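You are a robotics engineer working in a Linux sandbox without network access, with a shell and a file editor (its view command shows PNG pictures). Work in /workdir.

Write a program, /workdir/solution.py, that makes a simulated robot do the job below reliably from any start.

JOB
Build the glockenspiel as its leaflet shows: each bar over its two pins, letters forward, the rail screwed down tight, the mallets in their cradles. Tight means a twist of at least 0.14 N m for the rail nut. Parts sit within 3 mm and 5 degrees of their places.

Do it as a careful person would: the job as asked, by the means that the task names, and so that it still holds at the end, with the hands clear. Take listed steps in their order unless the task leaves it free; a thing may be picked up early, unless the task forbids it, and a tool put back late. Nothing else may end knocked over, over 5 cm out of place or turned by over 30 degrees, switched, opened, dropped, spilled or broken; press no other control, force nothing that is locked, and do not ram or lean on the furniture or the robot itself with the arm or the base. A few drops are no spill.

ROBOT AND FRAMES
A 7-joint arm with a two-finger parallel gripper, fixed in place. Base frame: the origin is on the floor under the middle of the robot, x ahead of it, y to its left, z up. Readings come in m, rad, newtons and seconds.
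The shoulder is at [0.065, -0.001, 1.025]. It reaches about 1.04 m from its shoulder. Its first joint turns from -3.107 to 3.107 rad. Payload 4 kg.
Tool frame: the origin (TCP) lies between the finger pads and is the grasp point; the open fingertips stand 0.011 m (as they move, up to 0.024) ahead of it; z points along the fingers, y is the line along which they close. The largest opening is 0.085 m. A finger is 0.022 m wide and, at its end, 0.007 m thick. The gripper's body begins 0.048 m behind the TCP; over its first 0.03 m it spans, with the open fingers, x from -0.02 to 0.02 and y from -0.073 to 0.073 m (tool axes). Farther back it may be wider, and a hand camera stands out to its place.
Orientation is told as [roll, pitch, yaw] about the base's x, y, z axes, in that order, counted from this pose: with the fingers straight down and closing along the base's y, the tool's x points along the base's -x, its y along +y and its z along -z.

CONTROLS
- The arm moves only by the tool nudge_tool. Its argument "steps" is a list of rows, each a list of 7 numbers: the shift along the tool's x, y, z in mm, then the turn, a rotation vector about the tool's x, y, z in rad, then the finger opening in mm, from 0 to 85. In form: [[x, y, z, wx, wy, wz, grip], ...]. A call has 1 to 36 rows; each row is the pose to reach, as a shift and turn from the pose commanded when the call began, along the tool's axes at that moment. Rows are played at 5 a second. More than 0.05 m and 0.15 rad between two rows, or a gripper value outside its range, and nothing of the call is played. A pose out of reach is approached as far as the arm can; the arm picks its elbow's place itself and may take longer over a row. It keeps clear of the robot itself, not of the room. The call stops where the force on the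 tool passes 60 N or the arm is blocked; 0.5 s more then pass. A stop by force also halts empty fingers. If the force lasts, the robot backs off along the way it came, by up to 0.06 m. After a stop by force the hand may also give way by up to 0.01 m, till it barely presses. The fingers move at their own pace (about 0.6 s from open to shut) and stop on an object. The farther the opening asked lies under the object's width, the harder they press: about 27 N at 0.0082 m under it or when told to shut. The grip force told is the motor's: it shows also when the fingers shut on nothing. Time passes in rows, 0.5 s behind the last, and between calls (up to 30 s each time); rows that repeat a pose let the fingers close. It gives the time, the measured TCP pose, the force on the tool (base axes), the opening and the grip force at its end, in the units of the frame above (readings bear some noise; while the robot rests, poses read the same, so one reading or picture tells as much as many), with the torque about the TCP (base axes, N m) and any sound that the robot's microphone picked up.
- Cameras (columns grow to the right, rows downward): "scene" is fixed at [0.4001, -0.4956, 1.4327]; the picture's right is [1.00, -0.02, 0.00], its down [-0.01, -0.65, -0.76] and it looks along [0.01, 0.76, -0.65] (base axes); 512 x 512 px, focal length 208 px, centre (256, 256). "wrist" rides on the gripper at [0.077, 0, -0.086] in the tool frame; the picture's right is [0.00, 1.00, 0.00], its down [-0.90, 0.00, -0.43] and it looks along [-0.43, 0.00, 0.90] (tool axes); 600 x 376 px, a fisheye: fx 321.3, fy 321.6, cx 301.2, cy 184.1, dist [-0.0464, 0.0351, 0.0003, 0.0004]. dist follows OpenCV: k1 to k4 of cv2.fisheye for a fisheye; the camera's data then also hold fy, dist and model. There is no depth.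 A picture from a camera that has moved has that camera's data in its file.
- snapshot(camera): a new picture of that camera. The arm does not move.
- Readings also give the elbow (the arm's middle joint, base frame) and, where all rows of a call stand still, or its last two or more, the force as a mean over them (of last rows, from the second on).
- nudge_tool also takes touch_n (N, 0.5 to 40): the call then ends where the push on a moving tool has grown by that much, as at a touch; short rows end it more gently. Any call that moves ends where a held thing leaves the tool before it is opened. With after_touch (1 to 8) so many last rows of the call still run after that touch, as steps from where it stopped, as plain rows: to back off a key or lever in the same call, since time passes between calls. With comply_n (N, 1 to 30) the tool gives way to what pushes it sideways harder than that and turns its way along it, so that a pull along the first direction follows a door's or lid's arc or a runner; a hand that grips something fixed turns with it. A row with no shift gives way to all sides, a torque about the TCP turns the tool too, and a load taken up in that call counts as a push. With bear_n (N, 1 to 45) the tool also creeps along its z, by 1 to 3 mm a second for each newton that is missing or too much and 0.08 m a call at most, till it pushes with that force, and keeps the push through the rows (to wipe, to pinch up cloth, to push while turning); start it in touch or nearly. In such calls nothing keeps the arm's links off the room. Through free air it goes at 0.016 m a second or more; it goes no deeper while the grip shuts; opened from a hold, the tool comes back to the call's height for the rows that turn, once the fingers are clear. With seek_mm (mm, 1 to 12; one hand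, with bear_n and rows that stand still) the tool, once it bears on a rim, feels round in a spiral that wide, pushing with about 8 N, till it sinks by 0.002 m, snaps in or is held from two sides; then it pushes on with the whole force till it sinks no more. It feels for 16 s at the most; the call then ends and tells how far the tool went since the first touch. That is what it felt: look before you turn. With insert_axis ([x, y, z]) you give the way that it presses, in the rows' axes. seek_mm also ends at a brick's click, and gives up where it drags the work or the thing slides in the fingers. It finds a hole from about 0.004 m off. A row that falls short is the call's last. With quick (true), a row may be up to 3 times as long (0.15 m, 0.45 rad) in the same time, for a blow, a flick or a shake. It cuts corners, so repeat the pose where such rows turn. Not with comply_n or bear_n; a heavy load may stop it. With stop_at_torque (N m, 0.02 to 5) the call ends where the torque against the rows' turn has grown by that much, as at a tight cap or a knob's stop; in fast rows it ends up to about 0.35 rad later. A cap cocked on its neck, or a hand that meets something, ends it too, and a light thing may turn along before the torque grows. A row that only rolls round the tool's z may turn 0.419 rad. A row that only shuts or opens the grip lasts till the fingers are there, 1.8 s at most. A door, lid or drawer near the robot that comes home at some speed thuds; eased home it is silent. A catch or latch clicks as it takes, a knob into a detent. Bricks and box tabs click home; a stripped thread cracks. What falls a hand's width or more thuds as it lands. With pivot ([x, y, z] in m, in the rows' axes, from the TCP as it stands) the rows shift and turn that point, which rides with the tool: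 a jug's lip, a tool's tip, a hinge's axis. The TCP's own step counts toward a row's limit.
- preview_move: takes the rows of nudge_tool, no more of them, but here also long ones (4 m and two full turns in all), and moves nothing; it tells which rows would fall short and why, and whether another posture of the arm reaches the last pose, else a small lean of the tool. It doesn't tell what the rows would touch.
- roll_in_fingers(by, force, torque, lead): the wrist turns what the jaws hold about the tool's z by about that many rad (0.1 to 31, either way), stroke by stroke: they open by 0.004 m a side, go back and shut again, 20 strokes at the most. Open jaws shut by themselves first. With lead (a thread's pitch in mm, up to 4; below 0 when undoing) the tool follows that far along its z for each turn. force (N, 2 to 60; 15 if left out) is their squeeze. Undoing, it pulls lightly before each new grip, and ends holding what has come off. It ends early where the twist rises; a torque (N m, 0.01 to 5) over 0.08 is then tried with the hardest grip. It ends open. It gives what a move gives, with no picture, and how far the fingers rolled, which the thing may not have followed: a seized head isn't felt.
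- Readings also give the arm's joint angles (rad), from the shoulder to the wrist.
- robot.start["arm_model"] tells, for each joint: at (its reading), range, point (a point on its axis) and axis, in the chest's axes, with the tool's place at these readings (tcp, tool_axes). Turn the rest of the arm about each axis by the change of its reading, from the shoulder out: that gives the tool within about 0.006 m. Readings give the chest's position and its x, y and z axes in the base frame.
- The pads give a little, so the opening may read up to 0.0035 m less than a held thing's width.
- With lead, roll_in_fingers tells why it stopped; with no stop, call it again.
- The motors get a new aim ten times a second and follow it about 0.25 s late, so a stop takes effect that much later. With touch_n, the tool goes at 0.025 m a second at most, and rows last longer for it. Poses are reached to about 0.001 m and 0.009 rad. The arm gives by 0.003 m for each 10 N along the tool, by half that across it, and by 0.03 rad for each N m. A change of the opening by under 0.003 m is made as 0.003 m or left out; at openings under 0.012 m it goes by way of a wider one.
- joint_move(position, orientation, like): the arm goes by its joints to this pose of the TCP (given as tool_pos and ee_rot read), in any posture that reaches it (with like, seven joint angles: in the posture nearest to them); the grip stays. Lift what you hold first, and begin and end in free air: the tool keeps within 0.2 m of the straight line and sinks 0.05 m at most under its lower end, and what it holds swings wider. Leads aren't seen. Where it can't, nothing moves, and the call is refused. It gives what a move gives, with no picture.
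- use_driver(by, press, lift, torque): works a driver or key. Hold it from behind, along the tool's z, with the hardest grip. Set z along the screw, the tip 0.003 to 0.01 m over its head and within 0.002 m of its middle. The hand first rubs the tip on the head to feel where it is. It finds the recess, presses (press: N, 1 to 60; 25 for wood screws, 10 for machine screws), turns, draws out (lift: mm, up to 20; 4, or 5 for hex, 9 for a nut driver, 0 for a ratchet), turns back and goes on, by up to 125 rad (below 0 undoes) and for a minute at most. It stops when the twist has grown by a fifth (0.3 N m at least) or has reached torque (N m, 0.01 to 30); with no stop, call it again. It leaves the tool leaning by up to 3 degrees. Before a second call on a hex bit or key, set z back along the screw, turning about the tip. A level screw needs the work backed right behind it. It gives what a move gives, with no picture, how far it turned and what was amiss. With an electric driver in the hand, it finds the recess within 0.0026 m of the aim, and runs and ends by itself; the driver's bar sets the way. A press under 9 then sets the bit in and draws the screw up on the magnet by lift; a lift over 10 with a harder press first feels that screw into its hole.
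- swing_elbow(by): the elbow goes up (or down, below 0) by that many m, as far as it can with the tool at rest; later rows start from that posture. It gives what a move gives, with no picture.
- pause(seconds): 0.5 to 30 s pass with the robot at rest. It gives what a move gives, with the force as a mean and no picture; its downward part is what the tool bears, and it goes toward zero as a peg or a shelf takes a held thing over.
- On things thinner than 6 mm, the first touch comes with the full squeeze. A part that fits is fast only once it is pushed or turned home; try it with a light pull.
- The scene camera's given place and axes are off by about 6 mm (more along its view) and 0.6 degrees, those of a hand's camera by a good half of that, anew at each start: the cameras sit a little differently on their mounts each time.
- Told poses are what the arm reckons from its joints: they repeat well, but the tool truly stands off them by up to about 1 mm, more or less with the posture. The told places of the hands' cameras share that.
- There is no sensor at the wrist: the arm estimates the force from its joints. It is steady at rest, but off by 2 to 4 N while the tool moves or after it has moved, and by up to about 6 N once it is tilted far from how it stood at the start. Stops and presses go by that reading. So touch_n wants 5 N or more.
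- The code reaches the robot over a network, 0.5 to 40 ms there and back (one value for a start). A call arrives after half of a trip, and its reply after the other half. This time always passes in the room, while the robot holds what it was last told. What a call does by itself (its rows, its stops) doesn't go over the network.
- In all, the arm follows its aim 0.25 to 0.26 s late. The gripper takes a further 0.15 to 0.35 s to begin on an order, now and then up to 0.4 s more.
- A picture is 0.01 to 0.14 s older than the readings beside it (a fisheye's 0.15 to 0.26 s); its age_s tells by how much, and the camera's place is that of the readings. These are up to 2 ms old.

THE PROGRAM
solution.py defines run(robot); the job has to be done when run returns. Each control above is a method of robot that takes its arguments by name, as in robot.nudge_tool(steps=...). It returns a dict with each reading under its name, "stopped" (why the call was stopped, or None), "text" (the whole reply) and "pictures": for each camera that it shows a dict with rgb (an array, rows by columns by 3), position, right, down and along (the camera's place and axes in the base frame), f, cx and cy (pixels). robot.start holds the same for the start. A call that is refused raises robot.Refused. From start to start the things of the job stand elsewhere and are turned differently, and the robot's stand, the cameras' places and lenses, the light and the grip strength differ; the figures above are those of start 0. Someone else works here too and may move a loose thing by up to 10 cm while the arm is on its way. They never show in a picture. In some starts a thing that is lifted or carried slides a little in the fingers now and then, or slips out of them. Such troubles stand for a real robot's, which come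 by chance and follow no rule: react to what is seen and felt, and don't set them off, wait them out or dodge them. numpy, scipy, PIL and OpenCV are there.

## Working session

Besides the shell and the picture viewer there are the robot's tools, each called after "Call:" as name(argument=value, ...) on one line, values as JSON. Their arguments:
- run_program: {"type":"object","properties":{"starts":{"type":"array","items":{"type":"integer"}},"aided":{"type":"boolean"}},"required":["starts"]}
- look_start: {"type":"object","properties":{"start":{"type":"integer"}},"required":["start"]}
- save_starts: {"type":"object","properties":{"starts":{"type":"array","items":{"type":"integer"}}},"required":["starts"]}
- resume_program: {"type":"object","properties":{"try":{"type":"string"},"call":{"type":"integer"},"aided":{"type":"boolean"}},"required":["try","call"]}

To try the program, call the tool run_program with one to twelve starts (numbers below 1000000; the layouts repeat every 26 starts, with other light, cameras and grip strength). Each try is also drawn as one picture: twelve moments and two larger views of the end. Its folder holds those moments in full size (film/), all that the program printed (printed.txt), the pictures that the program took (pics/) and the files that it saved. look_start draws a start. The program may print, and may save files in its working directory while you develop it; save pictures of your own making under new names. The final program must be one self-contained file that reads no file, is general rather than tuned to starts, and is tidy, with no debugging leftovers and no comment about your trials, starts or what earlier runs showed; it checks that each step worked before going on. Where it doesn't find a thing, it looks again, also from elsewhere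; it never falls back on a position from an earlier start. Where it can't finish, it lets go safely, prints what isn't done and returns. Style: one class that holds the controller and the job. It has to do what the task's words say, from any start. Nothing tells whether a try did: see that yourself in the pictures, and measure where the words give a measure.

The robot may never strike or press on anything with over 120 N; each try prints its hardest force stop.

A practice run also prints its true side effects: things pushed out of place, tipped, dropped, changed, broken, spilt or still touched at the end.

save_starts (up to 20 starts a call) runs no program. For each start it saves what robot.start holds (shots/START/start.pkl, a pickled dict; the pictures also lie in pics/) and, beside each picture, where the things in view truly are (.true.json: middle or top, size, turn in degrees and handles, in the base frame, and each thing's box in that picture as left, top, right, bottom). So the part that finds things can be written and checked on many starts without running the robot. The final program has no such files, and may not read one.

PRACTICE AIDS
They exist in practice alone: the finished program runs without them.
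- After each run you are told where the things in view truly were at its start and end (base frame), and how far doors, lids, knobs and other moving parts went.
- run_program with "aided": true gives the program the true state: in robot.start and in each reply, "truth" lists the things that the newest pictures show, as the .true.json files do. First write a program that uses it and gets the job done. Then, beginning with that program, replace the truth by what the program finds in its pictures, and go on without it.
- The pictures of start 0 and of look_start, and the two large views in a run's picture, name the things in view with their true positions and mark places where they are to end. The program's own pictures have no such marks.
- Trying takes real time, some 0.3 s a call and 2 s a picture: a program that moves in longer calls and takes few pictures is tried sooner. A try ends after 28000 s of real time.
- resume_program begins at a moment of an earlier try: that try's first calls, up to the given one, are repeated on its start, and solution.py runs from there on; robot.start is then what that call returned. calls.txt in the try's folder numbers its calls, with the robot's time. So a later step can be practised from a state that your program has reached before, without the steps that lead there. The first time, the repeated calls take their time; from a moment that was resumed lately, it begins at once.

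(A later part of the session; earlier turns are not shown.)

```bash
cd /workdir/dev; cat p1_motion.py p2_find.py
```

```text
class Setback(Exception):
    """A step did not work and may be tried again."""


class Failure(Exception):
    """The job cannot go on."""


class Builder:
    """The controller of the arm, its sight, and the job."""

    def __init__(self, robot):
        self.robot = robot
        self.reading = robot.start
        self.aim = self.tool                  # the pose that the arm was last told to hold
        self.opening = min(self.reading['width'], 0.085)
        arm = robot.start['arm_model']
        self.shoulder = np.array(robot.start['chest position']) + [*arm['point'][0][:2], arm['point'][1][2]]
        self.mount = pose(MOUNT_PLACE, Rotation.from_euler('xyz', MOUNT_ANGLES).as_matrix())
        self.trim = pose()                    # the camera's true pose in its told pose
        self.table = TABLE_Z
        self.frame = self.leaflet = None
        self.kit = make_kit()
        self.fixtures = []                    # boxes round what the parts rest on
        self.part = self.held = None          # the part in the fingers and its pose in the tool's axes

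    # ---------------------------------------------------------------- moving

    @property
    def tool(self):
        turn = Rotation.from_euler('xyz', self.reading['ee_rot']).as_matrix() @ np.diag([-1.0, 1.0, -1.0])
        return pose(self.reading['tool_pos'], turn)

    def stretch(self, tool):
        """The distance from the shoulder to the wrist that a tool pose needs."""
        return np.linalg.norm(tool[:3, 3] - WRIST_TO_TCP * tool[:3, 2] - self.shoulder)

    def bearing(self, place):
        return np.arctan2(place[1] - self.shoulder[1], place[0] - self.shoulder[0])

    def play(self, poses, opening=None, **options):
        """Goes through poses, one a row. Returns why the arm stopped early, if it did."""
        if opening is not None:
            self.opening = opening
        for first in range(0, len(poses), 36):
            part, start = poses[first:first + 36], self.aim
            rows = [[*(d[:3, 3] / MM).tolist(), *rotvec(d).tolist(), float(self.opening / MM)]
                    for d in (inv(start) @ p for p in part)]
            self.reading = self.robot.nudge_tool(steps=rows, **options)
            distance, angle = gap(part[-1], self.tool)
            if self.reading['stopped'] or distance > 6 * MM or angle > 0.05:
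                print('SHORT', round(distance, 4), round(angle, 3), np.round(self.reading['joint angles'], 2), self.reading['stopped'], round(self.stretch(part[-1]), 3)) if not self.reading['stopped'] else 0  # DEV
                self.aim = self.tool
                return self.reading['stopped'] or 'fell short'
            self.aim = part[-1]
        return None

    @staticmethod
    def rows(a, b, step=0.04, turn=0.12):
        distance, angle = gap(a, b)
        count = int(max(1, np.ceil(distance / step), np.ceil(angle / turn)))
        return [blend(a, b, k / count) for k in range(1, count + 1)]

    def move(self, *targets, opening=None, step=0.04, rest=1, **options):
        """Goes straight from pose to pose."""
        poses = [self.aim]
        for target in targets:
            poses += self.rows(poses[-1], target, step, min(0.12, 4 * step))
        return self.play(poses[1:] + poses[-1:] * rest, opening, **options)

    def set_fingers(self, opening):
        self.play([self.aim] * 2, opening)

    # ---------------------------------------------------------------- keeping clear

    def reachable(self, tool, spare=0.0):
        """Whether the arm takes a pose with its elbow up and its wrist joints inside their ranges."""
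        stretch, ahead = self.stretch(tool), unit(tool[:3, 3] - WRIST_TO_TCP * tool[:3, 2] - self.shoulder)
        if not 0.27 < stretch < FULL_STRETCH + spare:
            return False
        side = unit(np.cross(UP, ahead))
        bend = np.arccos(min(1, (FOREARM ** 2 + stretch ** 2 - UPPER_ARM ** 2) / (2 * FOREARM * stretch)))
        hinge = np.cross(np.cos(bend) * ahead + np.sin(bend) * np.cross(side, ahead), tool[:3, 2])
        return hinge @ side > 0.3 - 30 * spare and -unit(hinge) @ tool[:3, 1] > np.cos(2.7)

    def obstacles(self, but=None):
        """Boxes round all that is known to stand in the way; the leaflet's comes last."""
        boxes = [(pose((0, 0, self.table - 0.503)), np.array([2, 2, 0.5]))] + self.fixtures
        for part in self.kit:
            if part.pose is not None and part is not but and part is not self.part:
                boxes += bulk(part, self.frame @ part.seat if part.done else part.pose)
        if self.frame is not None:
            boxes += placed(self.frame, frame_boxes())
            if self.leaflet is not None:
                boxes += placed(self.leaflet, leaflet_boxes())
            else:
                boxes += placed(self.frame @ pose((0, 0.12, 0)), leaflet_boxes(spare=110))
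        return boxes

    def routes(self, goal):
        """Ways to a pose as lists of corners, low and direct ones first."""
        def raised(tool, z):
            tool = shifted(tool, UP * max(0, self.table + z - tool[2, 3]))
            inward = unit((self.shoulder - tool[:3, 3]) * (1, 1, 0))
            return shifted(tool, inward * max(0, self.stretch(tool) - FULL_STRETCH + 3 * MM))

        def forward(tool):
            return shifted(tool, -self.frame[:3, 1] * max(0, apply(inv(self.frame), tool[:3, 3])[1] - 0.02))

        ways = [[]]
        if self.frame is not None:
            middle = apply(self.frame, (0, -0.1, 0.1))
            ways += [[forward(self.aim)], [forward(goal)], [forward(self.aim), forward(goal)],
                     [forward(self.aim), hand(middle, self.bearing(middle), 0.2), forward(goal)]]
        for heights in ((0.06, 0.08, 0.1, 0.12), (0.15, 0.19, 0.24)):
            for way in ways:
                for z in heights:
                    if self.part is not None or z > 0.09:
                        yield [raised(corner, z) for corner in (self.aim, *way, goal)] + [goal]

    def travel(self, goal, opening=None):
        """Goes to a pose by a way that keeps the hand and its load clear of everything known."""
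        obstacles = self.obstacles()
        boxes = hand_boxes(self.opening if opening is None else opening) + hand_boxes(self.opening)[:6]
        if self.part is not None:
            boxes = hand_boxes(self.part.width) + bulk(self.part, self.held)
        here, there = (clearance(placed(tool, boxes), obstacles) - MM for tool in (self.aim, goal))

        def free(tool):
            least = min(10 * MM, here + gap(self.aim, tool)[0] / 5, there + gap(goal, tool)[0] / 5)
            return self.reachable(tool, 3 * MM) and clearance(placed(tool, boxes), obstacles) > least

        for corners in self.routes(goal):
            corners = [b for a, b in zip([self.aim] + corners, corners) if max(gap(a, b)) > 1e-4] or [goal]
            if all(free(tool) for a, b in zip([self.aim] + corners, corners) for tool in self.rows(a, b, 0.012, 0.06)):
                why = self.move(*corners, opening=opening, step=0.045 if self.part is None else 0.025, rest=2)
                if why:
                    raise Setback(f'the arm stopped on its way: {why}')
                self.aim = blend(self.aim, self.tool, 0.4)
                return
        raise Setback('no clear way for the hand')

    def look_at(self, point, distance, turn=0.0, slant=0.0, opening=0.085):
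        """Takes a picture of a point from overhead, or with a slant, as nearly as the arm can."""
        obstacles, bearing = self.obstacles(), self.bearing(point)
        square = yaw_of(self.frame) + np.pi / 2
        for lean in sorted((0.0, 0.2, 0.4, 0.55, 0.7, 0.85, 1.0), key=lambda lean: abs(lean + slant - 0.38)):
            for heading in (square + turn, bearing + turn / 2, bearing, bearing - 0.5, bearing + 0.5):
                tool = hand((0, 0, 0), heading, lean)
                tool = shifted(tool, point - apply(tool @ self.mount, (0, -0.05 * distance, distance)))
                if (self.reachable(tool) and self.stretch(tool) < 0.715
                        and clearance(placed(tool, hand_boxes(opening)), obstacles) > 15 * MM):
                    self.travel(tool, opening)
                    return self.look()
        return None

    # ---------------------------------------------------------------- seeing

    def view_of(self, picture):
        axes = Rotation.from_matrix(np.column_stack([picture[k] for k in ('right', 'down', 'along')])).as_matrix()
        told = pose(picture['position'], axes)
        return dict(picture, image=np.asarray(picture['rgb'], np.float32), told=told, camera=told @ self.trim,
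                    tool=told @ inv(self.mount), opening=self.reading['width'])

    def look(self):
        return self.view_of(self.robot.snapshot(camera='wrist')['pictures']['wrist'])

    @staticmethod
    def project(view, points):
        q = apply(inv(view['camera']), points)
        radius = np.hypot(q[..., 0], q[..., 1]) + 1e-12
        angle = np.minimum(np.arctan2(radius, q[..., 2]), 1.6)
        scale = angle * np.polyval([*view['dist'][::-1], 1], angle ** 2) / radius
        return scale[..., None] * q[..., :2] * (view['f'], view['fy']) + (view['cx'], view['cy'])

    def visible(self, view, pixels):
        """Which pixels lie in the picture and clear of the gripper."""
        if 'mask' not in view:
            mask = view['mask'] = np.pad(np.ones(np.array(view['image'].shape[:2]) - 6, np.uint8), 3)
            for place, half in placed(view['tool'], finger_boxes(view['opening'])):
                corners = self.project(view, apply(place, box_points(half, 0.02))).astype(np.float32)
                hull = np.round(cv2.convexHull(corners) * 4).astype(np.int32)
                cv2.fillConvexPoly(mask, hull, 0, shift=2)
                cv2.polylines(mask, [hull], True, 0, 5, shift=2)
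        return self.sample(view['mask'], pixels, cv2.INTER_NEAREST) > 0

    @staticmethod
    def sample(image, pixels, mode=cv2.INTER_LINEAR):
        grid = np.ascontiguousarray(pixels, np.float32)
        out = cv2.remap(image, grid if grid.ndim == 3 else grid[:, None], None, mode)
        return out if grid.ndim == 3 else out[:, 0]

    def edges(self, view, outline, place, reach, hidden):
        """Seeks each point of an outline within `reach` pixels across its edge.

        Returns the points, the pixels that each moves outward for a metre along the base's
        axes, the pixels by which its edge lies farther out, the edge's contrast, and on which
        side it is darker.
        """
        rows = outline(apply(inv(place), view['camera'][:3, 3]))
        points = apply(place, rows[:, :3])
        pixels = self.project(view, points)
        seen = self.visible(view, pixels) & ~behind(view['camera'][:3, 3], points, hidden)
        if not seen.any():
            return np.zeros((0, 3)), np.zeros((0, 3)), np.zeros(0), np.zeros(0), np.zeros(0)
        rows, points, pixels = rows[seen], points[seen], pixels[seen]
        slopes = np.stack([self.project(view, points + 1e-5 * axis) - pixels for axis in np.eye(3)], -1) / 1e-5
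        along = unit(np.einsum('nij,nj->ni', slopes, rows[:, 3:6] @ place[:3, :3].T))
        across = along[:, ::-1] * (1, -1)
        across *= np.sign(np.einsum('ni,nij,nj->n', across, slopes, rows[:, 6:9] @ place[:3, :3].T))[:, None]
        steps = np.arange(-reach - 1, reach + 1.01, 0.25)
        run = pixels[:, None] + steps[None, :, None] * across[:, None]
        profile = sum(self.sample(view['image'], run + s * along[:, None], cv2.INTER_CUBIC) for s in (-0.8, 0, 0.8)) / 3
        change, steps, tint = profile[:, 6:] - profile[:, :-6], steps[3:-3], rows[:, 9:]
        contrast = np.where(tint.any(1)[:, None], np.einsum('nsc,nc->ns', change, tint), np.linalg.norm(change, axis=2))
        before, here, after = contrast[:, :-2], contrast[:, 1:-1], contrast[:, 2:]
        peaks = np.where((here > before) & (here >= after), here, 0)
        best = np.arange(len(rows)), np.argmax(peaks * np.exp(-0.5 * (steps[1:-1] / reach) ** 2), 1)
        bend = np.minimum(before[best] - 2 * here[best] + after[best], -1e-6)
        offset = steps[1:-1][best[1]] + 0.25 * np.clip(0.5 * (before[best] - after[best]) / bend, -0.5, 0.5)
        darker = np.tanh(-change[:, 1:-1][best].mean(1) / 25)
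        return points, np.einsum('ni,nij->nj', across, slopes), offset, np.maximum(peaks[best], 0), darker

    @staticmethod
    def weights(offset, contrast, reach):
        """Faint edges and outliers count for less."""
        return contrast ** 2 / (contrast ** 2 + 64) / (1 + (offset / max(0.5, reach / 3)) ** 2) ** 2 / 0.5 ** 2

    def fit(self, views, outline, place, slack, reaches=(8, 5, 3, 2, 1.5), hidden=()):
        """Fits a thing's pose to its edges. `slack` is how far the pose may be off, along and
        about the thing's own axes, in mm and mrad. Bright things may look a little larger than
        they are. Returns the pose and the share of its outline in view that was found."""
        start, prior = place, np.diag(1 / np.r_[np.maximum(slack, 0.01) * MM, 0.3] ** 2)
        for reach in reaches:
            found = [self.edges(view, outline, place, reach, hidden) for view in views]
            points, slopes, offset, contrast, darker = (np.concatenate(part) for part in zip(*found))
            if len(points) < 12:
                return place, 0.0
            turning = np.cross(points - place[:3, 3], slopes)
            jacobian = np.column_stack([slopes @ place[:3, :3], turning @ place[:3, :3], darker])
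            drift = inv(start) @ place
            step = np.zeros(7)
            for widen in (4, 2, 1, 1):
                weighted = jacobian.T * self.weights(offset - jacobian @ step, contrast, reach * widen)
                step = np.linalg.solve(weighted @ jacobian + prior,
                                       weighted @ offset - prior @ np.r_[drift[:3, 3], rotvec(drift), 0])
            place = place @ pose(step[:3], step[3:6])
        return place, float(np.mean((np.abs(offset - jacobian @ step) < 0.8) & (contrast > 4)))

    # ---------------------------------------------------------------- finding things

    def overhead(self, view):
        """The picture laid flat on a plane just over the table, with a way back to places."""
        if 'overhead' not in view:
            eye, level = view['camera'][:3, 3], self.table + 15 * MM
            cell = max(eye[2] - level, 0.12) / 240
            steps = np.arange(-360, 361) * cell
            pixels = self.project(view, np.stack(np.broadcast_arrays(eye[0] + steps, eye[1] + steps[:, None], level), -1))
            image = self.sample(view['image'], pixels)

            def place(at, z):
                return eye + (np.r_[eye[:2] + (np.array(at) - 360) * cell, level] - eye) * (eye[2] - z) / (eye[2] - level)

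            hsv = cv2.cvtColor(cv2.GaussianBlur(image, (0, 0), 1.0) + 2, cv2.COLOR_RGB2HSV)
            view['overhead'] = SimpleNamespace(
                cell=cell, place=place, hue=hsv[..., 0], saturation=hsv[..., 1], shade=np.log(image.mean(2) + 4),
                seen=self.visible(view, pixels))
        return view['overhead']

    def blobs(self, view, hues, size, z):
        """Poses of patches that have about these hues and this length and width."""
        plan, found = self.overhead(view), []
        (length, width), low = size, hues[0]
        coloured = plan.seen & ((plan.hue - low) % 360 < hues[1] - low)
        disc = [cv2.getStructuringElement(cv2.MORPH_ELLIPSE, (2 * round(r / plan.cell) + 1,) * 2)
                for r in (min(width / 6, 6 * MM), min(width / 4, 8 * MM))]
        for least in (0.72, 0.56, 0.44, 0.36, 0.29, 0.22):
            mask = (coloured & (plan.saturation > least)).astype(np.uint8)
            mask = cv2.morphologyEx(cv2.morphologyEx(mask, cv2.MORPH_CLOSE, disc[0]), cv2.MORPH_OPEN, disc[1])
            for contour in cv2.findContours(mask, cv2.RETR_LIST, cv2.CHAIN_APPROX_SIMPLE)[0]:
                middle, sides, angle = cv2.minAreaRect(contour)
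                long = max(sides) * plan.cell
                if not 0.7 * length < long < 1.2 * length:
                    continue
                moments = cv2.moments(contour)
                if not 0.55 * width < moments['m00'] * plan.cell ** 2 / long < 1.15 * width + 10 * MM:
                    continue
                yaw = np.radians(angle) + (sides[1] > sides[0]) * np.pi / 2
                if width < 10 * MM:
                    across = np.array([-np.sin(yaw), np.cos(yaw)])
                    middle += across * (across @ (np.array([moments['m10'], moments['m01']]) / moments['m00'] - middle))
                missing = (length - long) / 2
                for along in (0, missing, -missing) if missing > 5 * MM else (0,):
                    guess = flat(plan.place(middle, z), yaw) @ pose((along, 0, 0))
                    if all(np.linalg.norm(guess[:3, 3] - other[:3, 3]) > 3 * MM for other in found):
                        found.append(guess)
        return found

    def dark_spots(self, view, z):
        """Poses of dark round spots of a nut's size with a darker middle."""
        plan = self.overhead(view)
        fine, bore, body, around = (cv2.GaussianBlur(plan.shade, (0, 0), s * MM / plan.cell) for s in (1.2, 3, 6, 12))
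        clear = cv2.erode(plan.seen.astype(np.uint8), np.ones((round(16 * MM / plan.cell),) * 2)) > 0
        score = np.sqrt(np.maximum(bore - fine, 0) * np.maximum(around - body + 0.02, 0)) * clear
        rows, columns = np.nonzero((score == cv2.dilate(score, np.ones((11, 11)))) & (score > 0.03))
        return [flat(plan.place((columns[k], rows[k]), z + NUT_HEIGHT / 2) - UP * NUT_HEIGHT / 2)
                for k in np.argsort(-score[rows, columns])[:40]]

    def colours(self, view, place, xs, ys, z):
        """The colours at points of a thing; they are NaN where it is out of view."""
        pixels = self.project(view, apply(place, np.column_stack([a.ravel() for a in np.broadcast_arrays(xs, ys, z)])))
        return np.where(self.visible(view, pixels)[:, None], self.sample(view['image'], pixels) + 2, np.nan)

    def support(self, view, outline, place, hidden=()):
        """The points of an outline that are in view, in its own axes, and which have a clear edge."""
        points, _, offset, contrast, _ = self.edges(view, outline, place, 4, hidden)
        return apply(inv(place), points), (np.abs(offset) < 1.2) & (contrast > 4)

    def agreement(self, view, part, place):
        """How well a picture bears out a part's outline, its ends above all, and what length of it shows."""
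        points, found = self.support(view, part.outline, place)
        if part.kind == 'nut':
            return found.sum() / (len(found) + 2), 0.0
        ends = [end.mean() for end in (found[side * points[:, 0] > part.half[0] - 19 * MM] for side in (-1, 1))
                if len(end) > 6]
        return ((found.mean() + 2 * min(ends)) / 3, np.ptp(points[:, 0])) if ends else (0.0, 0.0)

    def likeness(self, view, part, place):
        """How much a picture looks like a part at a pose, from 0 to 1; None if it cannot tell."""
        sight = view['camera'][:3, 3] - place[:3, 3]
        if np.linalg.norm(sight) > 0.45 or unit(sight) @ place[:3, 2] < 0.6:
            return None
        if part.kind == 'nut':
            angles, radii = np.arange(12) * np.pi / 6, np.array([[0.7], [5.2], [6.8], [8.4]]) * MM
            seen = self.colours(view, place, radii * np.cos(angles), radii * np.sin(angles), NUT_HEIGHT / 2)
            if np.isnan(seen[:24]).any():
                return None
            low, face, high = np.nanpercentile(seen[12:].mean(1), [8, 50, 92])
            flaws = [(seen[:12].mean() / face - 0.4) / 0.4, ((high - low) / face - 0.2) / 0.35,
                     (hue_and_saturation(seen[12:])[1] - 0.33) / 0.2]
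            return float(np.clip(1 - max(flaws), 0, 1))
        mark, length = self.agreement(view, part, place)
        run = np.linspace(-0.2, 0.2, 9)[:, None] * part.length
        face = self.colours(view, place, run, np.array([-0.25, 0.25]) * part.width, min(part.half[2], part.width / 3))
        if length < 1.1 * part.half[0] or np.isnan(face).all():
            return None
        hue, saturation = hue_and_saturation(face)
        if (hue - part.hues[0] + 12) % 360 > part.hues[1] - part.hues[0] + 24 or saturation < 0.15:
            return 0.0
        if part.kind == 'mallet':
            spread = np.array([-4, 0, 4]) * MM
            head = self.colours(view, place, HEAD_X + spread[:, None], spread, 0)
            if np.isnan(head).any():
                return None
            if np.median(head) > 0.6 * np.nanmedian(face):
                return 0.0
        else:
            hole = STUD_X if part.kind == 'rail' else NODE * part.length
            holes = self.colours(view, place, [-hole, hole], 0, part.half[2])
            if (holes.max(1) > 0.7 * np.nanmedian(face.max(1))).any():
                return 0.2
        return float(mark)

    def letter_end(self, views, part, place):
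        """Above zero if a bar's letter is at its end toward -x, below zero if at the other."""
        votes, run, across = 0.0, np.linspace(0.34, 0.45, 9)[:, None] * part.length, np.linspace(-5, 5, 9) * MM
        for view in views:
            ends = [self.colours(view, place, side * run, across, BAR_HEIGHT / 2) for side in (-1, 1)]
            if not np.isnan(ends).any():
                near, far = (end.std(0).max() for end in ends)
                votes += (near - far) / (near + far + 2)
        return votes

    def guesses(self, view, part):
        z = self.table + part.rests[0]
        if part.kind == 'nut':
            return self.dark_spots(view, z)
        turns = (0, np.pi) if part.kind == 'mallet' else (0,)
        return [guess @ flat((0, 0, 0), turn) @ pose((4 * MM * (part.kind == 'mallet'), 0, 0))
                for guess in self.blobs(view, part.hues, (part.length, part.width), z) for turn in turns]

    def judge(self, views, part, place):
        """A part's likeness over all pictures that tell; those that show it in their middle count most."""
        total, weight = 0.0, 0.1
        for view in views:
            if self.likeness(view, part, place) is not None:
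                nearby = self.fit([view], part.outline, place, (1.5, 1.5, 0.5, 0, 0, 10), (3, 2))[0]
                share = unit(apply(inv(view['camera']), place[:3, 3]))[2] ** 6
                total, weight = total + share * (self.likeness(view, part, nearby) or 0), weight + share
        return total / weight

    def search(self, views, part):
        """The poses at which pictures show a part, with their likeness, the likeliest first."""
        found = []
        taken = [(other.pose, other.half) for other in self.kit if other is not part and other.pose is not None]
        for view in views:
            for guess in self.guesses(view, part):
                if part.kind == 'nut':
                    if (self.likeness(view, part, guess) or 0) < 0.15:
                        continue
                    guess = self.fit([view], part.outline, guess, (2, 2, 0, 0, 0, 0), (3, 2))[0]
                else:
                    guess = self.fit([view], part.outline, guess, (8, 8, 5, 5, 5, 100))[0]
                if (self.likeness(view, part, guess) or 0) < 0.5:
                    continue
                if any(gap(guess, other)[0] < 8 * MM and mark > 0.7 for mark, other in found):
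                    continue
                telling = [other for other in views if self.likeness(other, part, guess) is not None]
                slack = (3, 3, 3, 0, 0, 0) if part.kind == 'nut' else (5, 5, 4, 5 * (part.kind != 'mallet'), 20, 30)
                place = self.fit(telling, part.outline, guess, slack, (6, 4, 3, 2))[0]
                if not taken or clearance([(place, part.half * 0.7)], taken) > 0:
                    found.append((self.judge(views, part, place), place))
        return sorted(found, key=lambda entry: -entry[0])

    def find_leaflet(self, views):
        """The leaflet stands behind the frame; it matters only as a thing to keep clear of."""
        hidden, best = placed(self.frame, frame_boxes()), 0.1
        for x, y, yaw in product(np.linspace(-0.12, 0.12, 7), (0.135, 0.16, 0.185), (-0.05, 0.05)):
            place = self.fit(views, leaflet_outline, self.frame @ flat((x, y, 0), yaw), (20, 20, 0, 0, 0, 50),
                             (24, 14, 8, 4), hidden)[0]
            points, found = map(np.concatenate, zip(*(self.support(view, leaflet_outline, place, hidden) for view in views)))
            sides = points[:, 2] > MM
            share = np.prod([found[group].sum() / (group.sum() + 5) for group in (sides, ~sides)])
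            if share > best:
                self.leaflet, best = place, share
```

```bash
cd /workdir/dev; cat p3_cal.py; cat dbg.py; cat exp9.py
```

```text
    # ---------------------------------------------------------------- getting ready

    def spot_frame(self, view):
        """The frame's pose, if a picture shows it."""
        fits = [self.fit([view], frame_outline, guess @ flat((0, 0, -PLATE[2]), turn), (15, 15, 15, 5, 5, 100),
                         (10, 6, 4, 3, 2, 1.5), self.on_frame(guess @ flat((0, 0, -PLATE[2]), turn)))
                for guess in self.blobs(view, (15, 45), 2 * PLATE[:2], self.table + PLATE[2]) for turn in (0, np.pi)]
        place, share = max(fits, key=lambda fit: fit[1], default=(None, 0))
        return flat(place[:3, 3], yaw_of(place)) if share > 0.75 else None

    def find_frame(self):
        """Looks round from high above the table."""
        for radius, lean in ((0.45, 0.65), (0.55, 0.8), (0.4, 0.4)):
            for bearing in np.radians([30, 0, 60, -30, 90]):
                tool = hand(self.shoulder + [radius * np.cos(bearing), radius * np.sin(bearing), 0.03], bearing, lean)
                angles = Rotation.from_matrix(tool[:3, :3] @ np.diag([-1.0, 1.0, -1.0])).as_euler('xyz')
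                self.reading = self.robot.joint_move(position=tool[:3, 3].tolist(), orientation=angles.tolist(),
                                                     like=[float(bearing), 0.2, 0, 1.6, 0, 0.8, 0])
                self.aim = self.tool
                self.move(tool, opening=0.085, rest=2)
                self.frame = self.spot_frame(self.look())
                if self.frame is not None:
                    return
        raise Setback('the frame is not to be seen')

    def calibrate(self):
        """Finds how the camera sits on the hand, from views of the frame that have to agree."""
        sightings = []
        for eye, turn, lean in (((0, 60, 270), 0, 0.1), ((-40, 40, 200), 1.2, 0), ((10, 30, 205), 1.45, 0.55),
                                ((0, 60, 190), 0, 0), ((-10, 30, 205), -1.45, 0.55), ((40, 40, 200), -1.2, 0)):
            tool = hand((0, 0, 0), yaw_of(self.frame) + np.pi / 2 + turn, lean)
            tool = shifted(tool, apply(self.frame, np.array(eye) * MM) - (tool @ self.mount)[:3, 3])
            self.travel(shifted(tool, -1.2 * self.frame[:3, 1] * max(0, self.stretch(tool) - 0.71)))
            view = self.look()
            place, share = self.fit([view], frame_outline, self.frame, (8, 8, 8, 10, 10, 30), (16, 10, 6, 4, 3, 2, 1.5))
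            if share < 0.7:
                raise Setback('the frame is not where it was seen')
            sightings.append((view, place))
            self.frame = flat(place[:3, 3], yaw_of(place))
        points = np.array([(x, y, 0.025) for x in (-0.12, 0.12) for y in (-0.05, 0.07)])

        def misfit(p):
            trim, frame = pose(p[:3], p[3:6]), apply(flat(p[6:9], p[9]), points)
            errors = [apply(view['told'] @ trim @ inv(view['camera']) @ place, points) - frame for view, place in sightings]
            return np.r_[np.ravel(errors) / (0.8 * MM), p[:3] / (4 * MM), p[3:6] / 0.007]

        best = least_squares(misfit, np.r_[np.zeros(6), self.frame[:3, 3], yaw_of(self.frame)], x_scale=MM)
        if best.fun[:-6].std() > 1:
            raise Setback('the views of the frame do not agree')
        self.trim, self.frame, self.table = pose(best.x[:3], best.x[3:6]), flat(best.x[6:9], best.x[9]), best.x[8]
        return [dict(view, camera=view['told'] @ self.trim) for view, _ in sightings]

    def survey(self, distance=0.29, shift=0.0):
        """Looks over the table round the frame for every part that is not yet in its place."""
        spots = [(120, -140), (330, -140), (330, 10), (330, 170), (120, 110),
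                 (-120, 110), (-330, 170), (-330, 10), (-330, -140), (-120, -140)]
        views = [self.look_at(apply(self.frame, (x * MM * (1 + 3 * shift), y * MM + shift, 0)), distance, 8 * shift)
                 for x, y in spots]
        if self.leaflet is None:
            self.find_leaflet([view for view in views[2:8] if view])
        loose = [part for part in self.kit if not part.done]
        for part in loose:
            part.pose = None
        for part in loose:
            self.identify([view for view in views if view], part)

    def take_stock(self):
        """Finds all parts, gives each twin the nearer seat, and notes what the parts rest on."""
        for distance, shift in ((0.29, 0), (0.25, 0.06), (0.25, -0.06)):
            self.survey(distance, shift)
            if all(part.pose is not None for part in self.kit):
                break
        left, right = (part for part in self.kit if part.kind == 'nut')
        if left.pose is not None and right.pose is not None and (right.pose - left.pose)[:3, 3] @ self.frame[:3, 0] < 0:
            left.pose, right.pose = right.pose, left.pose
        for part in self.kit:
            if part.pose is not None and part.kind in RESTS and part.pose[2, 3] > self.table + 0.8 * part.rests[0]:
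                self.fixtures += placed(flat((*part.pose[:2, 3], self.table), yaw_of(part.pose)),
                                        [span(*corners) for corners in RESTS[part.kind]])

    # ---------------------------------------------------------------- keeping track

    def settle(self, views, part, place):
        """Fits a part's pose freely, and then as lying level on the table or a rest if it nearly does."""
        slack = {'nut': (3, 3, 4, 120, 120, 0), 'mallet': (6, 5, 5, 0, 60, 60)}.get(part.kind, (6, 5, 5, 100, 80, 60))
        place = self.fit(views, part.outline, place, slack, (10, 7, 5, 3, 2, 1.5))[0]
        height, rests = place[2, 3] - self.table, part.rests
        if (np.abs(apply(inv(self.frame), place[:3, 3])[:2]) < PLATE[:2]).all():
            rests = np.array([PLATE[2] + part.half[2]])
        rest = rests[np.argmin(np.abs(rests - height))]
        if abs(rest - height) < 3.5 * MM and tilt_of(place) < 0.15 and abs(place[2, 0]) * part.half[0] < 2.5 * MM:
            level = flat((*place[:2, 3], self.table + rest), yaw_of(place))
            place = self.fit(views, part.outline, level, (3, 3, 0, 0, 0, 30 * (part.kind != 'nut')), (5, 3, 2, 1.5))[0]
        return place

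    def identify(self, views, part):
        """Takes the likeliest pose that pictures show for a part, if it is likely enough."""
        for mark, place in self.search(views, part)[:1]:
            if mark > 0.55:
                if part.kind == 'bar' and self.letter_end(views, part, place) < 0:
                    place = place @ flat((0, 0, 0), np.pi)
                part.pose = place
        return part.pose is not None

    def seek(self, part):
        """Looks for a part round where it last was, and then all over the table."""
        last, part.pose = part.pose, None
        if last is not None:
            middle = np.r_[last[:2, 3], self.table]
            views = [self.look_at(middle + self.frame[:3, :3] @ by, 0.25, turn)
                     for by, turn in (((0, 0, 0), 0), ((-0.06, 0.05, 0), 0.4), ((0.06, -0.05, 0), -0.4))]
            if self.identify([view for view in views if view], part):
                return
        for distance, shift in ((0.29, 0), (0.24, 0.06), (0.24, -0.06)):
            self.survey(distance, shift)
            if part.pose is not None:
                return
        raise Failure(f'the {part.name} is not to be seen')

    def on_frame(self, frame):
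        """Boxes round the parts that are in their places; those of bars take in the pins."""
        return [box for part in self.kit if part.done
                for box in bulk(part, frame @ part.seat) + [(frame @ part.seat, np.r_[part.half[0], 3 * MM, 8 * MM])] * (part.kind == 'bar')]

    def follow_frame(self, views, hidden=()):
        """The frame is loose, so its pose is renewed from each picture that aims a part at it."""
        hidden = [*hidden, *self.on_frame(self.frame)]
        place, share = self.fit(views, frame_outline, self.frame, (3, 3, 0.7, 1.5, 1.5, 15), (10, 6, 4, 3, 2, 1.5), hidden)
        print('   frame', fmt(inv(self.frame) @ place), round(share, 2))  # DEV
        if share < 0.5:
            raise Setback('the frame is not where it was')
        self.frame = flat((*place[:2, 3], self.table), yaw_of(place))
        return place


import pickle, time
def fmt(a):
    e=Rotation.from_matrix(a[:3,:3]).as_euler('xyz')
    return f"{np.round(a[:3,3]*1e3,2)} {np.round(np.degrees(e),2)}"
def draw(b,view,things,scale=2):
    im=cv2.resize((255*(view['image'][...,::-1]/255)**0.7).astype(np.uint8),None,fx=scale,fy=scale,interpolation=cv2.INTER_CUBIC)
    for outline,place in things:
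        P=apply(place,outline(apply(inv(place),view['camera'][:3,3]))[:,:3])
        for u in b.project(view,P):
            u=(u+.5)*scale-.5
            if abs(u).max()<5000: cv2.circle(im,(int(u[0]*16),int(u[1]*16)),12,(0,255,0),-1,cv2.LINE_AA,4)
    return im
def state(b,tag=''):
    r=b.reading
    print(tag,'t',r['time_s'],'tool',fmt(inv(b.frame)@b.tool) if b.frame is not None else r['tool_pos'],'F',r.get('mean force',r['ft_force']),'T',r['ft_torque'],'w',r['width'],r['gripper_force'],(r['stopped'] or '')[:90],[l for l in r['text'].split('\n') if ':' not in l or l.startswith(('sound','heard','roll'))])

import hashlib, inspect
LOG=[]
_look=Builder.look
def _logged(self):
    r=self.robot.snapshot(camera='wrist'); v=self.view_of(r['pictures']['wrist'])
    tags=[f.function for f in inspect.stack(0)[1:6] if f.function not in('<listcomp>','build','run')]
    LOG.append(dict({k:x for k,x in v.items() if k not in('rgb','image')},md5=hashlib.md5(np.ascontiguousarray(v['rgb']).tobytes()).hexdigest(),tags=tags,truth=r.get('truth'),
        frame=self.frame,trim=self.trim,held=None if self.part is None else self.held.copy(),part=getattr(self.part,'name',None),t=self.reading['time_s'],
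        poses={p.name:p.pose for p in self.kit},done=[p.name for p in self.kit if p.done],leaflet=self.leaflet))
    return v
Builder.look=_logged
_print=print
OUT=open('dev.txt','w') if __name__!='sol_off' else None
def print(*a):
    _print(f"{B[0].reading['time_s']:.0f}|{len(LOG)-1}",*a,file=OUT,flush=True) if B else _print(*a)
B=[]
def run(robot):
    np.set_printoptions(suppress=True,linewidth=200)
    B.append(Builder(robot))
    try: B[0].build()
    finally: pickle.dump(LOG,open('log.pkl','wb')); _print('left',[p.name for p in B[0].kit if not p.done])
def resumed(robot,run,i):
    np.set_printoptions(suppress=True,linewidth=200)
    s=int(run.split('start')[-1]); st=pickle.load(open(f'/workdir/shots/{s%26}/start.pkl','rb'))
    robot.start.setdefault('arm_model',st['arm_model'])
    b=Builder(robot); B.append(b); v=pickle.load(open(f'/workdir/runs/{run}/log.pkl','rb'))[i]
    b.frame=v['frame']; b.trim=v['trim']; b.table=b.frame[2,3]; b.leaflet=v['leaflet']; b.held=v['held']
    for p in b.kit:
        p.pose=v['poses'][p.name]; p.done=p.name in v['done']
        if p.name==v['part']: b.part=p; b.opening=max(0,p.width-9*MM)
    return b
def run(robot):
    tr,i,name=open('/workdir/dev/case.txt').read().strip().split(','); b=resumed(robot,tr,int(i)); nut=[p for p in b.kit if p.name==name][0]
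    b.follow_frame([b.look()],bulk(nut,b.frame@nut.seat))
    stroke,angle=b.choose_stroke(nut); c=apply(b.frame,nut.seat[:3,3])
    def truth():
        T=b.reading.get('truth') or []
        n=min([t for t in T if t['name']=='rail nut'],key=lambda t:np.linalg.norm(np.array(t['centre'])-c),default=None)
        return (n['yaw'],np.round((np.array(n['centre'])-c)*1e3).astype(int).tolist()) if n else None
    def tq(n):
        out=[b.reading['ft_torque'][2]]
        for _ in range(n): b.reading=robot.pause(seconds=0.5); out.append(b.reading['ft_torque'][2])
        return np.array(out)
    b.travel(shifted(stroke[0],APPROACH*UP),0.03); b.lower(b.rows(b.aim,stroke[0],0.004)+stroke[:1])
    print('lean',tilt_of(stroke[0]),angle,len(stroke))
    turned=0; k=0
    while k<20:
        short=turned>5.5*2*np.pi
        S=stroke[len(stroke)//2-2:len(stroke)//2+3] if short else stroke
        k+=short
        b.move(S[0],opening=0.029,rest=1) if gap(b.aim,S[0])[1]>0.1 else 0
        e0=b.tool[:3,3]-S[0][:3,3]; b.aim=blend(b.aim,b.tool,0.6); b.play(S[:1]*2); e1=b.tool[:3,3]-S[0][:3,3]
        b.set_fingers(0.0); g=b.reading['gripper_force'],b.reading['width']; e2=b.tool[:3,3]-S[0][:3,3]
        b.play(S[1:]+S[-1:]*2); t1=tq(3*short); e=b.tool[:3,3]-S[-1][:3,3]; w=b.reading['width']
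        b.set_fingers(0.029); t2=tq(3*short)
        turned+=angle*(len(S)-1)/(len(stroke)-1)
        if short: print(f'{turned/6.283:.2f} {g} {w} T {t1} {t2} d {t1.mean()-t2.mean():.2f}',truth())
        else: print(f'{turned/6.283:.2f}',*[np.round(x*1e3,1) for x in (e0,e1,e2,e)],truth())
        b.play(S[-2::-1])
```

```bash
cd /workdir/dev; cat p4_job.py; cat lg.py; cat an.sh; ls; ls /workdir
```

```text
    # ---------------------------------------------------------------- taking a part

    def effort(self, tool, opening, obstacles):
        """How awkward a pose of the hand is; infinite if the arm cannot take it or has no room."""
        if not self.reachable(tool):
            return np.inf
        boxes = placed(tool, hand_boxes(opening))
        room, to_leaflet = clearance(boxes, obstacles[:-1]), clearance(boxes, obstacles[-1:])
        if room < 0.4 * MM or to_leaflet < -5 * MM:
            return np.inf
        return (tilt_of(tool) + 0.1 * abs(wrap(yaw_of(tool) - self.bearing(tool[:3, 3])))
                + 15 * max(0, self.stretch(tool) - EASY_STRETCH) + 100 * max(0, 4 * MM - room)
                + 20 * max(0, 15 * MM - to_leaflet) + 200 * max(0, 3 * MM - to_leaflet))

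    def choose_seat(self, part, held, obstacles):
        """The cost of the easiest way to seat a part that is held so, and that seat in the frame's axes."""
        def cost(seat):
            tool = self.frame @ seat @ inv(held)
            if not self.reachable(tool):
                return np.inf
            return self.effort(shifted(tool, part.hover * UP), part.width + 7 * MM, obstacles)

        return min(((extra + cost(part.seat @ turn), part.seat @ turn) for extra, turn in part.turns),
                   key=lambda way: way[0])

    def choose_grip(self, part):
        """The tool's pose in the part's axes, and the opening, that suit both taking and seating it."""
        obstacles, ways = self.obstacles(part), []
        for (cost, grip), (narrow, spare) in product(part.grips, ((0, 13 * MM), (0.15, 8 * MM), (0.4, 5 * MM))):
            tool, opening = part.pose @ grip, part.width + spare
            above = self.effort(shifted(tool, APPROACH * UP), opening, obstacles)
            if above < np.inf:
                ways.append((cost + narrow + max(above, self.effort(tool, opening, obstacles)), grip, opening))
        least, best = np.inf, None
        for cost, grip, opening in sorted(ways, key=lambda way: way[0]):
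            if cost >= least:
                break
            cost += self.choose_seat(part, inv(grip), obstacles)[0]
            if cost < least:
                least, best = cost, (grip, opening)
        if best is None:
            raise Setback('there is no room for the fingers')
        return best

    def approach(self, part):
        """Brings the open fingers over a part, makes sure of its pose, and returns the grip."""
        for _ in range(4):
            if part.pose is None:
                self.seek(part)
            views = []
            if part.kind == 'nut':
                views = [view for turn in (0.9, -0.9) if (view := self.look_at(part.pose[:3, 3], 0.17, turn, 0.4))]
                if views:
                    part.pose = self.settle(views, part, part.pose)
                    if self.judge(views, part, part.pose) < 0.4:
                        self.seek(part)
                        continue
            grip, opening = self.choose_grip(part)
            self.travel(shifted(part.pose @ grip, APPROACH * UP), opening)
            views.append(self.look())
            place = self.settle(views, part, part.pose)
            mark = self.likeness(views[-1], part, place)
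            print(part.name, 'seen', fmt(inv(self.frame) @ place), mark, 'tool', fmt(inv(self.frame) @ self.tool), opening)  # DEV
            if (mark or 0) < 0.6:
                self.seek(part)
                continue
            distance, angle = gap(part.pose, place)
            part.pose = place
            if distance < 7 * MM and angle < (0.3 if part.kind == 'nut' else 0.15):
                return grip
        raise Setback('it does not look as it should')

    def lower(self, poses, force=6.0):
        """Goes down through poses until the hand touches. Returns how far it is still above the last."""
        self.play(poses, touch_n=force)
        return self.tool[2, 3] - poses[-1][2, 3]

    def holding(self):
        return self.reading['gripper_force'] > 8 and -3.6 * MM < self.reading['width'] - self.part.width < 3 * MM

    def pick(self, part):
        grip = self.approach(part)
        tool = part.pose @ grip
        self.move(shifted(tool, APPROACH * 0.6 * UP), step=0.01, rest=0)
        short = self.lower(self.rows(self.aim, tool, 0.004) + [tool] * 2)
        if short > 2 * MM:
            short = self.lower(self.rows(self.aim, tool, 0.002) + [tool] * 2)
        if short > (5 * MM if part.kind == 'nut' else 2 * MM):
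            raise Setback('the fingers met something on their way down')
        if self.reading['stopped']:
            self.move(shifted(self.aim, 1.5 * MM * UP))
        self.set_fingers(max(0, part.width - 9 * MM))
        self.part, self.held = part, inv(self.tool) @ part.pose
        self.held[1, 3] = 0
        print('   gripped', self.reading['width'], self.reading['gripper_force'], fmt(grip @ inv(self.tool) @ part.pose), round(short * 1e3, 1))  # DEV
        if not self.holding():
            raise Setback('the fingers did not close on it')
        self.carry(shifted(self.aim, 20 * MM * UP), step=0.007)

    def carry(self, tool, **options):
        why = self.move(tool, rest=2, **options)
        if why or not self.holding():
            raise Setback(why or 'it slipped out of the fingers')

    # ---------------------------------------------------------------- seating a part

    def check_hold(self, view):
        """Measures how the part lies in the fingers, where it may have slid."""
        part, fits = self.part, []
        slack = {'nut': (2, 2, 1, 60, 60, 0), 'mallet': (6, 1, 2, 0, 80, 20)}.get(part.kind, (5, 1, 2, 15, 80, 20))
        for slide, pitch in product((0, -6 * MM, 6 * MM, -13 * MM, 13 * MM), (0, -0.1, 0.1) if part.kind != 'nut' else (0,)):
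            guess = view['tool'] @ pose((0, 0, 0.02), (0, pitch, 0)) @ pose((slide, 0, -0.02)) @ self.held
            place = self.fit([view], part.outline, guess, slack)[0]
            fits.append((self.agreement(view, part, place)[0] - 0.08 * bool(fits), place))
            if fits[-1][0] > 0.8:
                break
        mark, place = max(fits, key=lambda fit: fit[0])
        print('   hold', fmt(inv(view['tool'] @ self.held) @ place), round(mark, 2), len(fits))  # DEV
        if mark < 0.5:
            raise Setback('it does not lie well in the fingers')
        self.held = inv(view['tool']) @ place
        return place

    def aim_at_seat(self, part):
        """Brings the held part over its seat by sight, and returns the seat's pose."""
        seat, frame = self.choose_seat(part, self.held, self.obstacles())[1], self.frame
        self.travel(shifted(frame @ seat, (part.hover + 10 * MM) * UP) @ inv(self.held))
        for _ in range(4):
            if not self.holding():
                raise Setback('it slipped out of the fingers')
            view = self.look()
            frame = self.follow_frame([view], bulk(part, self.check_hold(view)))
            cost, seat = self.choose_seat(part, self.held, self.obstacles())
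            if cost == np.inf:
                raise Setback('it cannot be seated the way it is held')
            target = shifted(frame @ seat, part.hover * UP) @ inv(self.held)
            distance, angle = gap(self.tool, target)
            if distance < 3 * MM and angle < 0.03:
                return frame @ seat
            self.carry(target, step=0.005)
        raise Setback('it does not come to rest over its place')

    def descent(self, seat, high, low, step, wiggle=0.0, swing=0.0, about=(0, 0, 0), dip=0.0):
        """Tool poses that sink the held part between two heights over its seat. It circles by
        `wiggle`, swings about its point `about`, and that point hangs lowest by the angle `dip`."""
        poses, pivot = [], apply(seat, about)
        count = int(np.ceil((high - low) / step))
        for k, z in enumerate(np.linspace(high, low, count + 1)):
            share, phase = min(1, k / 2, (count - k) / 2), k * np.pi / 3
            shift = wiggle * share * np.array([np.cos(phase), np.sin(phase), 0]) + z * UP
            turn = swing * share * np.sin(phase) * UP + dip * np.cross(UP, unit(pivot - seat[:3, 3]))
            poses.append(pose(pivot + shift, turn) @ pose(-pivot) @ seat @ inv(self.held))
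        return poses

    def sink(self, part, seat):
        """Lowers the held part onto its pins, studs or cradles. Tells whether it went on."""
        if part.kind == 'bar':
            short = self.lower(self.descent(seat, 12 * MM, 5.8 * MM, 0.8 * MM, 0.5 * MM))
            allowed = 1.8 * MM
        elif part.kind == 'mallet':
            short = self.lower(self.descent(seat, 13 * MM, 1 * MM, 1 * MM))
            allowed = 3 * MM
        elif part.kind == 'nut':
            short = self.lower(self.descent(seat, 13 * MM, 7 * MM, 0.35 * MM, 0.8 * MM), 5)
            allowed = 2 * MM
        else:
            near = (np.sign(self.held[0, 0]) * STUD_X, 0, 0)
            self.play(self.descent(seat, 21 * MM, 15.5 * MM, 0.3 * MM, 0.9 * MM, 0, near, 0.014)
                      + self.descent(seat, 15.2 * MM, 10 * MM, 0.3 * MM, 0, 0.01, near, 0.014), touch_n=9)
            state(self, '   rail')  # DEV
            short = np.inf if self.reading['stopped'] else self.lower(self.descent(seat, 11 * MM, 0.5 * MM, 1 * MM), 8)
            allowed = 12 * MM
        print('   sink', round(short * 1e3, 1), fmt(inv(seat) @ self.tool @ self.held), (self.reading['stopped'] or '')[:40])  # DEV
        return short < allowed

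    def release(self):
        part = self.part
        part.pose = self.tool @ self.held
        self.set_fingers(part.width + 7 * MM)
        self.part = None
        self.move(shifted(self.aim, 25 * MM * UP), step=0.008, rest=2)

    def put(self, part):
        for _ in range(4):
            seat = self.aim_at_seat(part)
            if self.sink(part, seat) and self.holding():
                self.release()
                return
            self.carry(shifted(seat, part.hover * UP) @ inv(self.held), step=0.004)
        raise Setback('it does not go onto its place')

    def offset(self, views, part, high=0.0):
        """How far the ends of a part are from where they belong when it stands `high` over its seat."""
        others = [box for other in self.kit if other.done and other is not part and other.seat[2, 3] > part.seat[2, 3] + MM
                  for box in bulk(other, self.frame @ other.seat)]
        seat = shifted(self.follow_frame(views, bulk(part, self.frame @ part.seat)) @ part.seat, high * UP)
        slack = {'nut': (2, 2, 4, 50, 50, 0), 'mallet': (4, 2, 3, 0, 40, 20)}.get(part.kind, (3, 3, 4, 40, 60, 30))
        place, share = self.fit(views, part.outline, seat, slack, (10, 7, 5, 3, 2, 1.5), others)
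        ends = np.array([[-0.6], [0.6]]) * part.half * (1, 0, 0)
        errors = apply(place, ends) - apply(seat, ends)
        print('   sits', fmt(inv(seat) @ place), round(share, 2))  # DEV
        if share < 0.45:
            return np.inf
        part.pose = place
        return max(np.linalg.norm(errors[:, :2], axis=1).max(), errors[:, 2].max() * (1 if part.kind == 'nut' else 0.7))

    # ---------------------------------------------------------------- screwing

    def choose_stroke(self, nut):
        """The tool poses of one clockwise stroke round a stud, as upright and as long as reach allows."""
        centre, obstacles = flat(apply(self.frame, nut.seat[:3, 3])), self.obstacles(nut)
        for lean, swing in ((0, 1.1), (0.15, 0.9), (0.3, 0.8), (0.45, 0.75), (0.6, 0.6), (0.75, 0.5)):
            for middle in self.bearing(centre[:3, 3]) + np.array([0, -0.3, 0.3]):
                stroke = [centre @ grip_at(0, -4 * MM, middle + turn, lean, nut.width)
                          for turn in np.linspace(swing, -swing, round(16 * swing) + 1)]
                if all(self.stretch(tool) < 0.715 and self.effort(tool, 0.028, obstacles) < np.inf for tool in stroke):
                    return stroke, 2 * swing
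        raise Failure(f'the {nut.name} is out of reach')

    def screw(self, nut, turns):
        """Turns a nut until stroke after stroke is stopped by the twist, or for so many turns."""
        stroke, angle = self.choose_stroke(nut)
        self.travel(shifted(stroke[0], APPROACH * UP), 0.03)
        if self.lower(self.rows(self.aim, stroke[0], 0.004) + stroke[:1]) > 3 * MM:
            raise Setback('the fingers met something on their way down')
        turned, stalls, log = 0.0, 0, []
        while turned < 2 * np.pi * turns and stalls < 3:
            self.set_fingers(nut.width - 9 * MM)
            if abs(self.reading['width'] - nut.width) > 3.6 * MM:
                raise Setback('the fingers did not close on it')
            self.play(stroke[1:], stop_at_torque=TWIST if turned > 2 * np.pi else 2 * TWIST)
            reached = int(np.argmin([gap(self.tool, tool)[1] for tool in stroke]))
            stalls = stalls + 1 if reached < 0.6 * len(stroke) else 0
            turned += angle * max(reached, 1) / (len(stroke) - 1)
            log.append(reached)  # DEV
            self.set_fingers(0.029)
            self.play(stroke[reached::-1])
        print('   screw', round(angle, 2), round(turned / 2 / np.pi, 1), log)  # DEV
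        self.move(shifted(self.aim, APPROACH * UP), step=0.01)

    def views_of(self, part):
        """Two close pictures of a part's seat."""
        seat = self.frame @ part.seat
        if part.kind == 'nut':
            spots = [(seat[:3, 3], 0.16, turn, 0.4) for turn in (0.9, -0.9)]
        else:
            spots = [(apply(seat, (side * 0.6 * part.half[0], 0, 0)), 0.17, -0.9 * side, 0.4) for side in (-1, 1)]
        return [view for spot in spots if (view := self.look_at(*spot, opening=0.05))]

    # ---------------------------------------------------------------- the job

    def set_down(self):
        """Puts a held part back where it was taken, or else onto what lies under it, and lifts the hand."""
        part = self.part
        if part is not None and self.holding():
            home = part.pose @ inv(self.held)
            with suppress(Setback):
                self.move(shifted(self.aim, 15 * MM * UP), step=0.005)
                self.travel(shifted(home, APPROACH * UP))
            self.lower(self.rows(self.aim, shifted(self.aim, (self.table - self.aim[2, 3]) * UP), 0.003))
        if part is not None:
            part.pose = flat((self.tool @ self.held)[:3, 3], yaw_of(self.tool @ self.held))
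            self.part = None
            self.set_fingers(part.width + 8 * MM)
        self.move(shifted(self.aim, UP * max(0, self.table + 0.11 - self.aim[2, 3])), step=0.01)

    def install(self, part):
        for _ in range(6):
            try:
                self.pick(part)
                self.put(part)
                if part.kind == 'nut':
                    if self.offset([self.look()], part, 6.5 * MM) > 3 * MM:
                        raise Setback('it does not stand on its stud')
                    self.screw(part, 8.5)
                if self.offset([self.look()] if part.kind == 'bar' else self.views_of(part), part) > 2.5 * MM:
                    raise Setback('it does not sit in its place')
                part.done = True
                return
            except Setback as why:
                print(f'The {part.name}: {why}.')
                self.set_down()
        raise Failure(f'the {part.name} could not be fitted')

    def build(self):
        try:
            self.find_frame()
            self.calibrate()
            self.take_stock()
            for part in self.kit:
                self.install(part)
        except (Setback, Failure, self.robot.Refused) as why:
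            print(f'Stopped: {why}.')
        with suppress(Setback, self.robot.Refused):
            self.set_down()
            self.move(shifted(self.aim, UP * max(0, self.table + 0.2 - self.aim[2, 3])))
        missing = [part.name for part in self.kit if not part.done]
        print('Not done: ' + ', '.join(missing) + '.' if missing else 'The glockenspiel is built.')


def run(robot):
    Builder(robot).build()
import pickle,glob,hashlib,cv2,numpy as np,sys,os
from off import module,Dummy
def load(m,run):
    run=glob.glob('/workdir/runs/'+run)[0]; L=pickle.load(open(run+'/log.pkl','rb')); s=int(run.split('start')[-1])
    if not os.path.exists(run+'/md5.pkl'):
        pickle.dump({hashlib.md5(np.ascontiguousarray(cv2.imread(f)[...,::-1]).tobytes()).hexdigest():f for f in glob.glob(run+'/pics/*wrist.png')},open(run+'/md5.pkl','wb'))
    H=pickle.load(open(run+'/md5.pkl','rb'))
    class V(dict):
        def __missing__(self,k):
            if k=='image': self[k]=cv2.imread(H[self['md5']])[...,::-1].astype(np.float32); return self[k]
            raise KeyError(k)
    r=Dummy(); r.start=pickle.load(open(f'/workdir/shots/{s%26}/start.pkl','rb')); b=m.Builder(r)
    return b,[V(v) for v in L]
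def restore(b,v):
    b.frame=v['frame']; b.trim=v['trim']; b.table=b.frame[2,3]; b.leaflet=v['leaflet']; b.held=v['held']; b.part=None
    for p in b.kit:
        p.pose=v['poses'][p.name]; p.done=p.name in v['done']
        if p.name==v['part']: b.part=p
def mod(): return module(['p0_head.py','p1_motion.py','p2_find.py','p3_cal.py','p4_job.py','dbg.py'])
if __name__=='__main__':
    from vm import tile
    m=mod(); b,L=load(m,sys.argv[1]); sc=float(sys.argv[2]); cols=int(sys.argv[3])
    ims=[]
    for i in map(int,sys.argv[4:]):
        im=cv2.resize((255*(L[i]['image'][...,::-1]/255)**0.7).astype(np.uint8),None,fx=sc,fy=sc,interpolation=cv2.INTER_AREA)
        cv2.putText(im,f"{i} {L[i]['tags'][0]}",(5,15),0,0.5,(0,255,255)); ims.append(im)
    cv2.imwrite('/workdir/v/a.png',tile(ims,cols))
#!/bin/bash
for r in /workdir/runs/$1; do f=$r/dev.txt; [ -f $f ] || f=$r/printed.txt; echo "== $(basename $r)"; grep -E "The |Stopped|SHORT|screw|Not done|Trace|Error" $f | cut -c1-${2:-150} | awk -F'|' '{k=$2; sub(/^[0-9]+ /,"",k); if(k!=p) print; p=k}'; done
an.sh
arm.py
cal.pkl
cam.py
case.txt
col1.py
col2.py
crop.py
crop2.py
cropm.py
dbg.py
exp0.py
exp1.py
exp2.py
exp2h.py
exp3.py
exp4.py
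exp5.py
exp6.py
exp7.py
exp7h.py
exp8.py
exp9.py
fing.py
geo.py
geo1.py
geo2.py
lg.py
lib0.py
m3.py
mk.sh
mont.py
off.py
old
p0_head.py
p1_motion.py
p2_find.py
p3_cal.py
p4_job.py
t1.py
t_bar.py
t_cal.py
t_find.py
t_leaf.py
t_nutv.py
t_ov.py
t_p2.py
t_plan.py
trouble.py
truths.py
views0.pkl
vm.py
dev
pics
runs
shots
solution.py
start0
v
```

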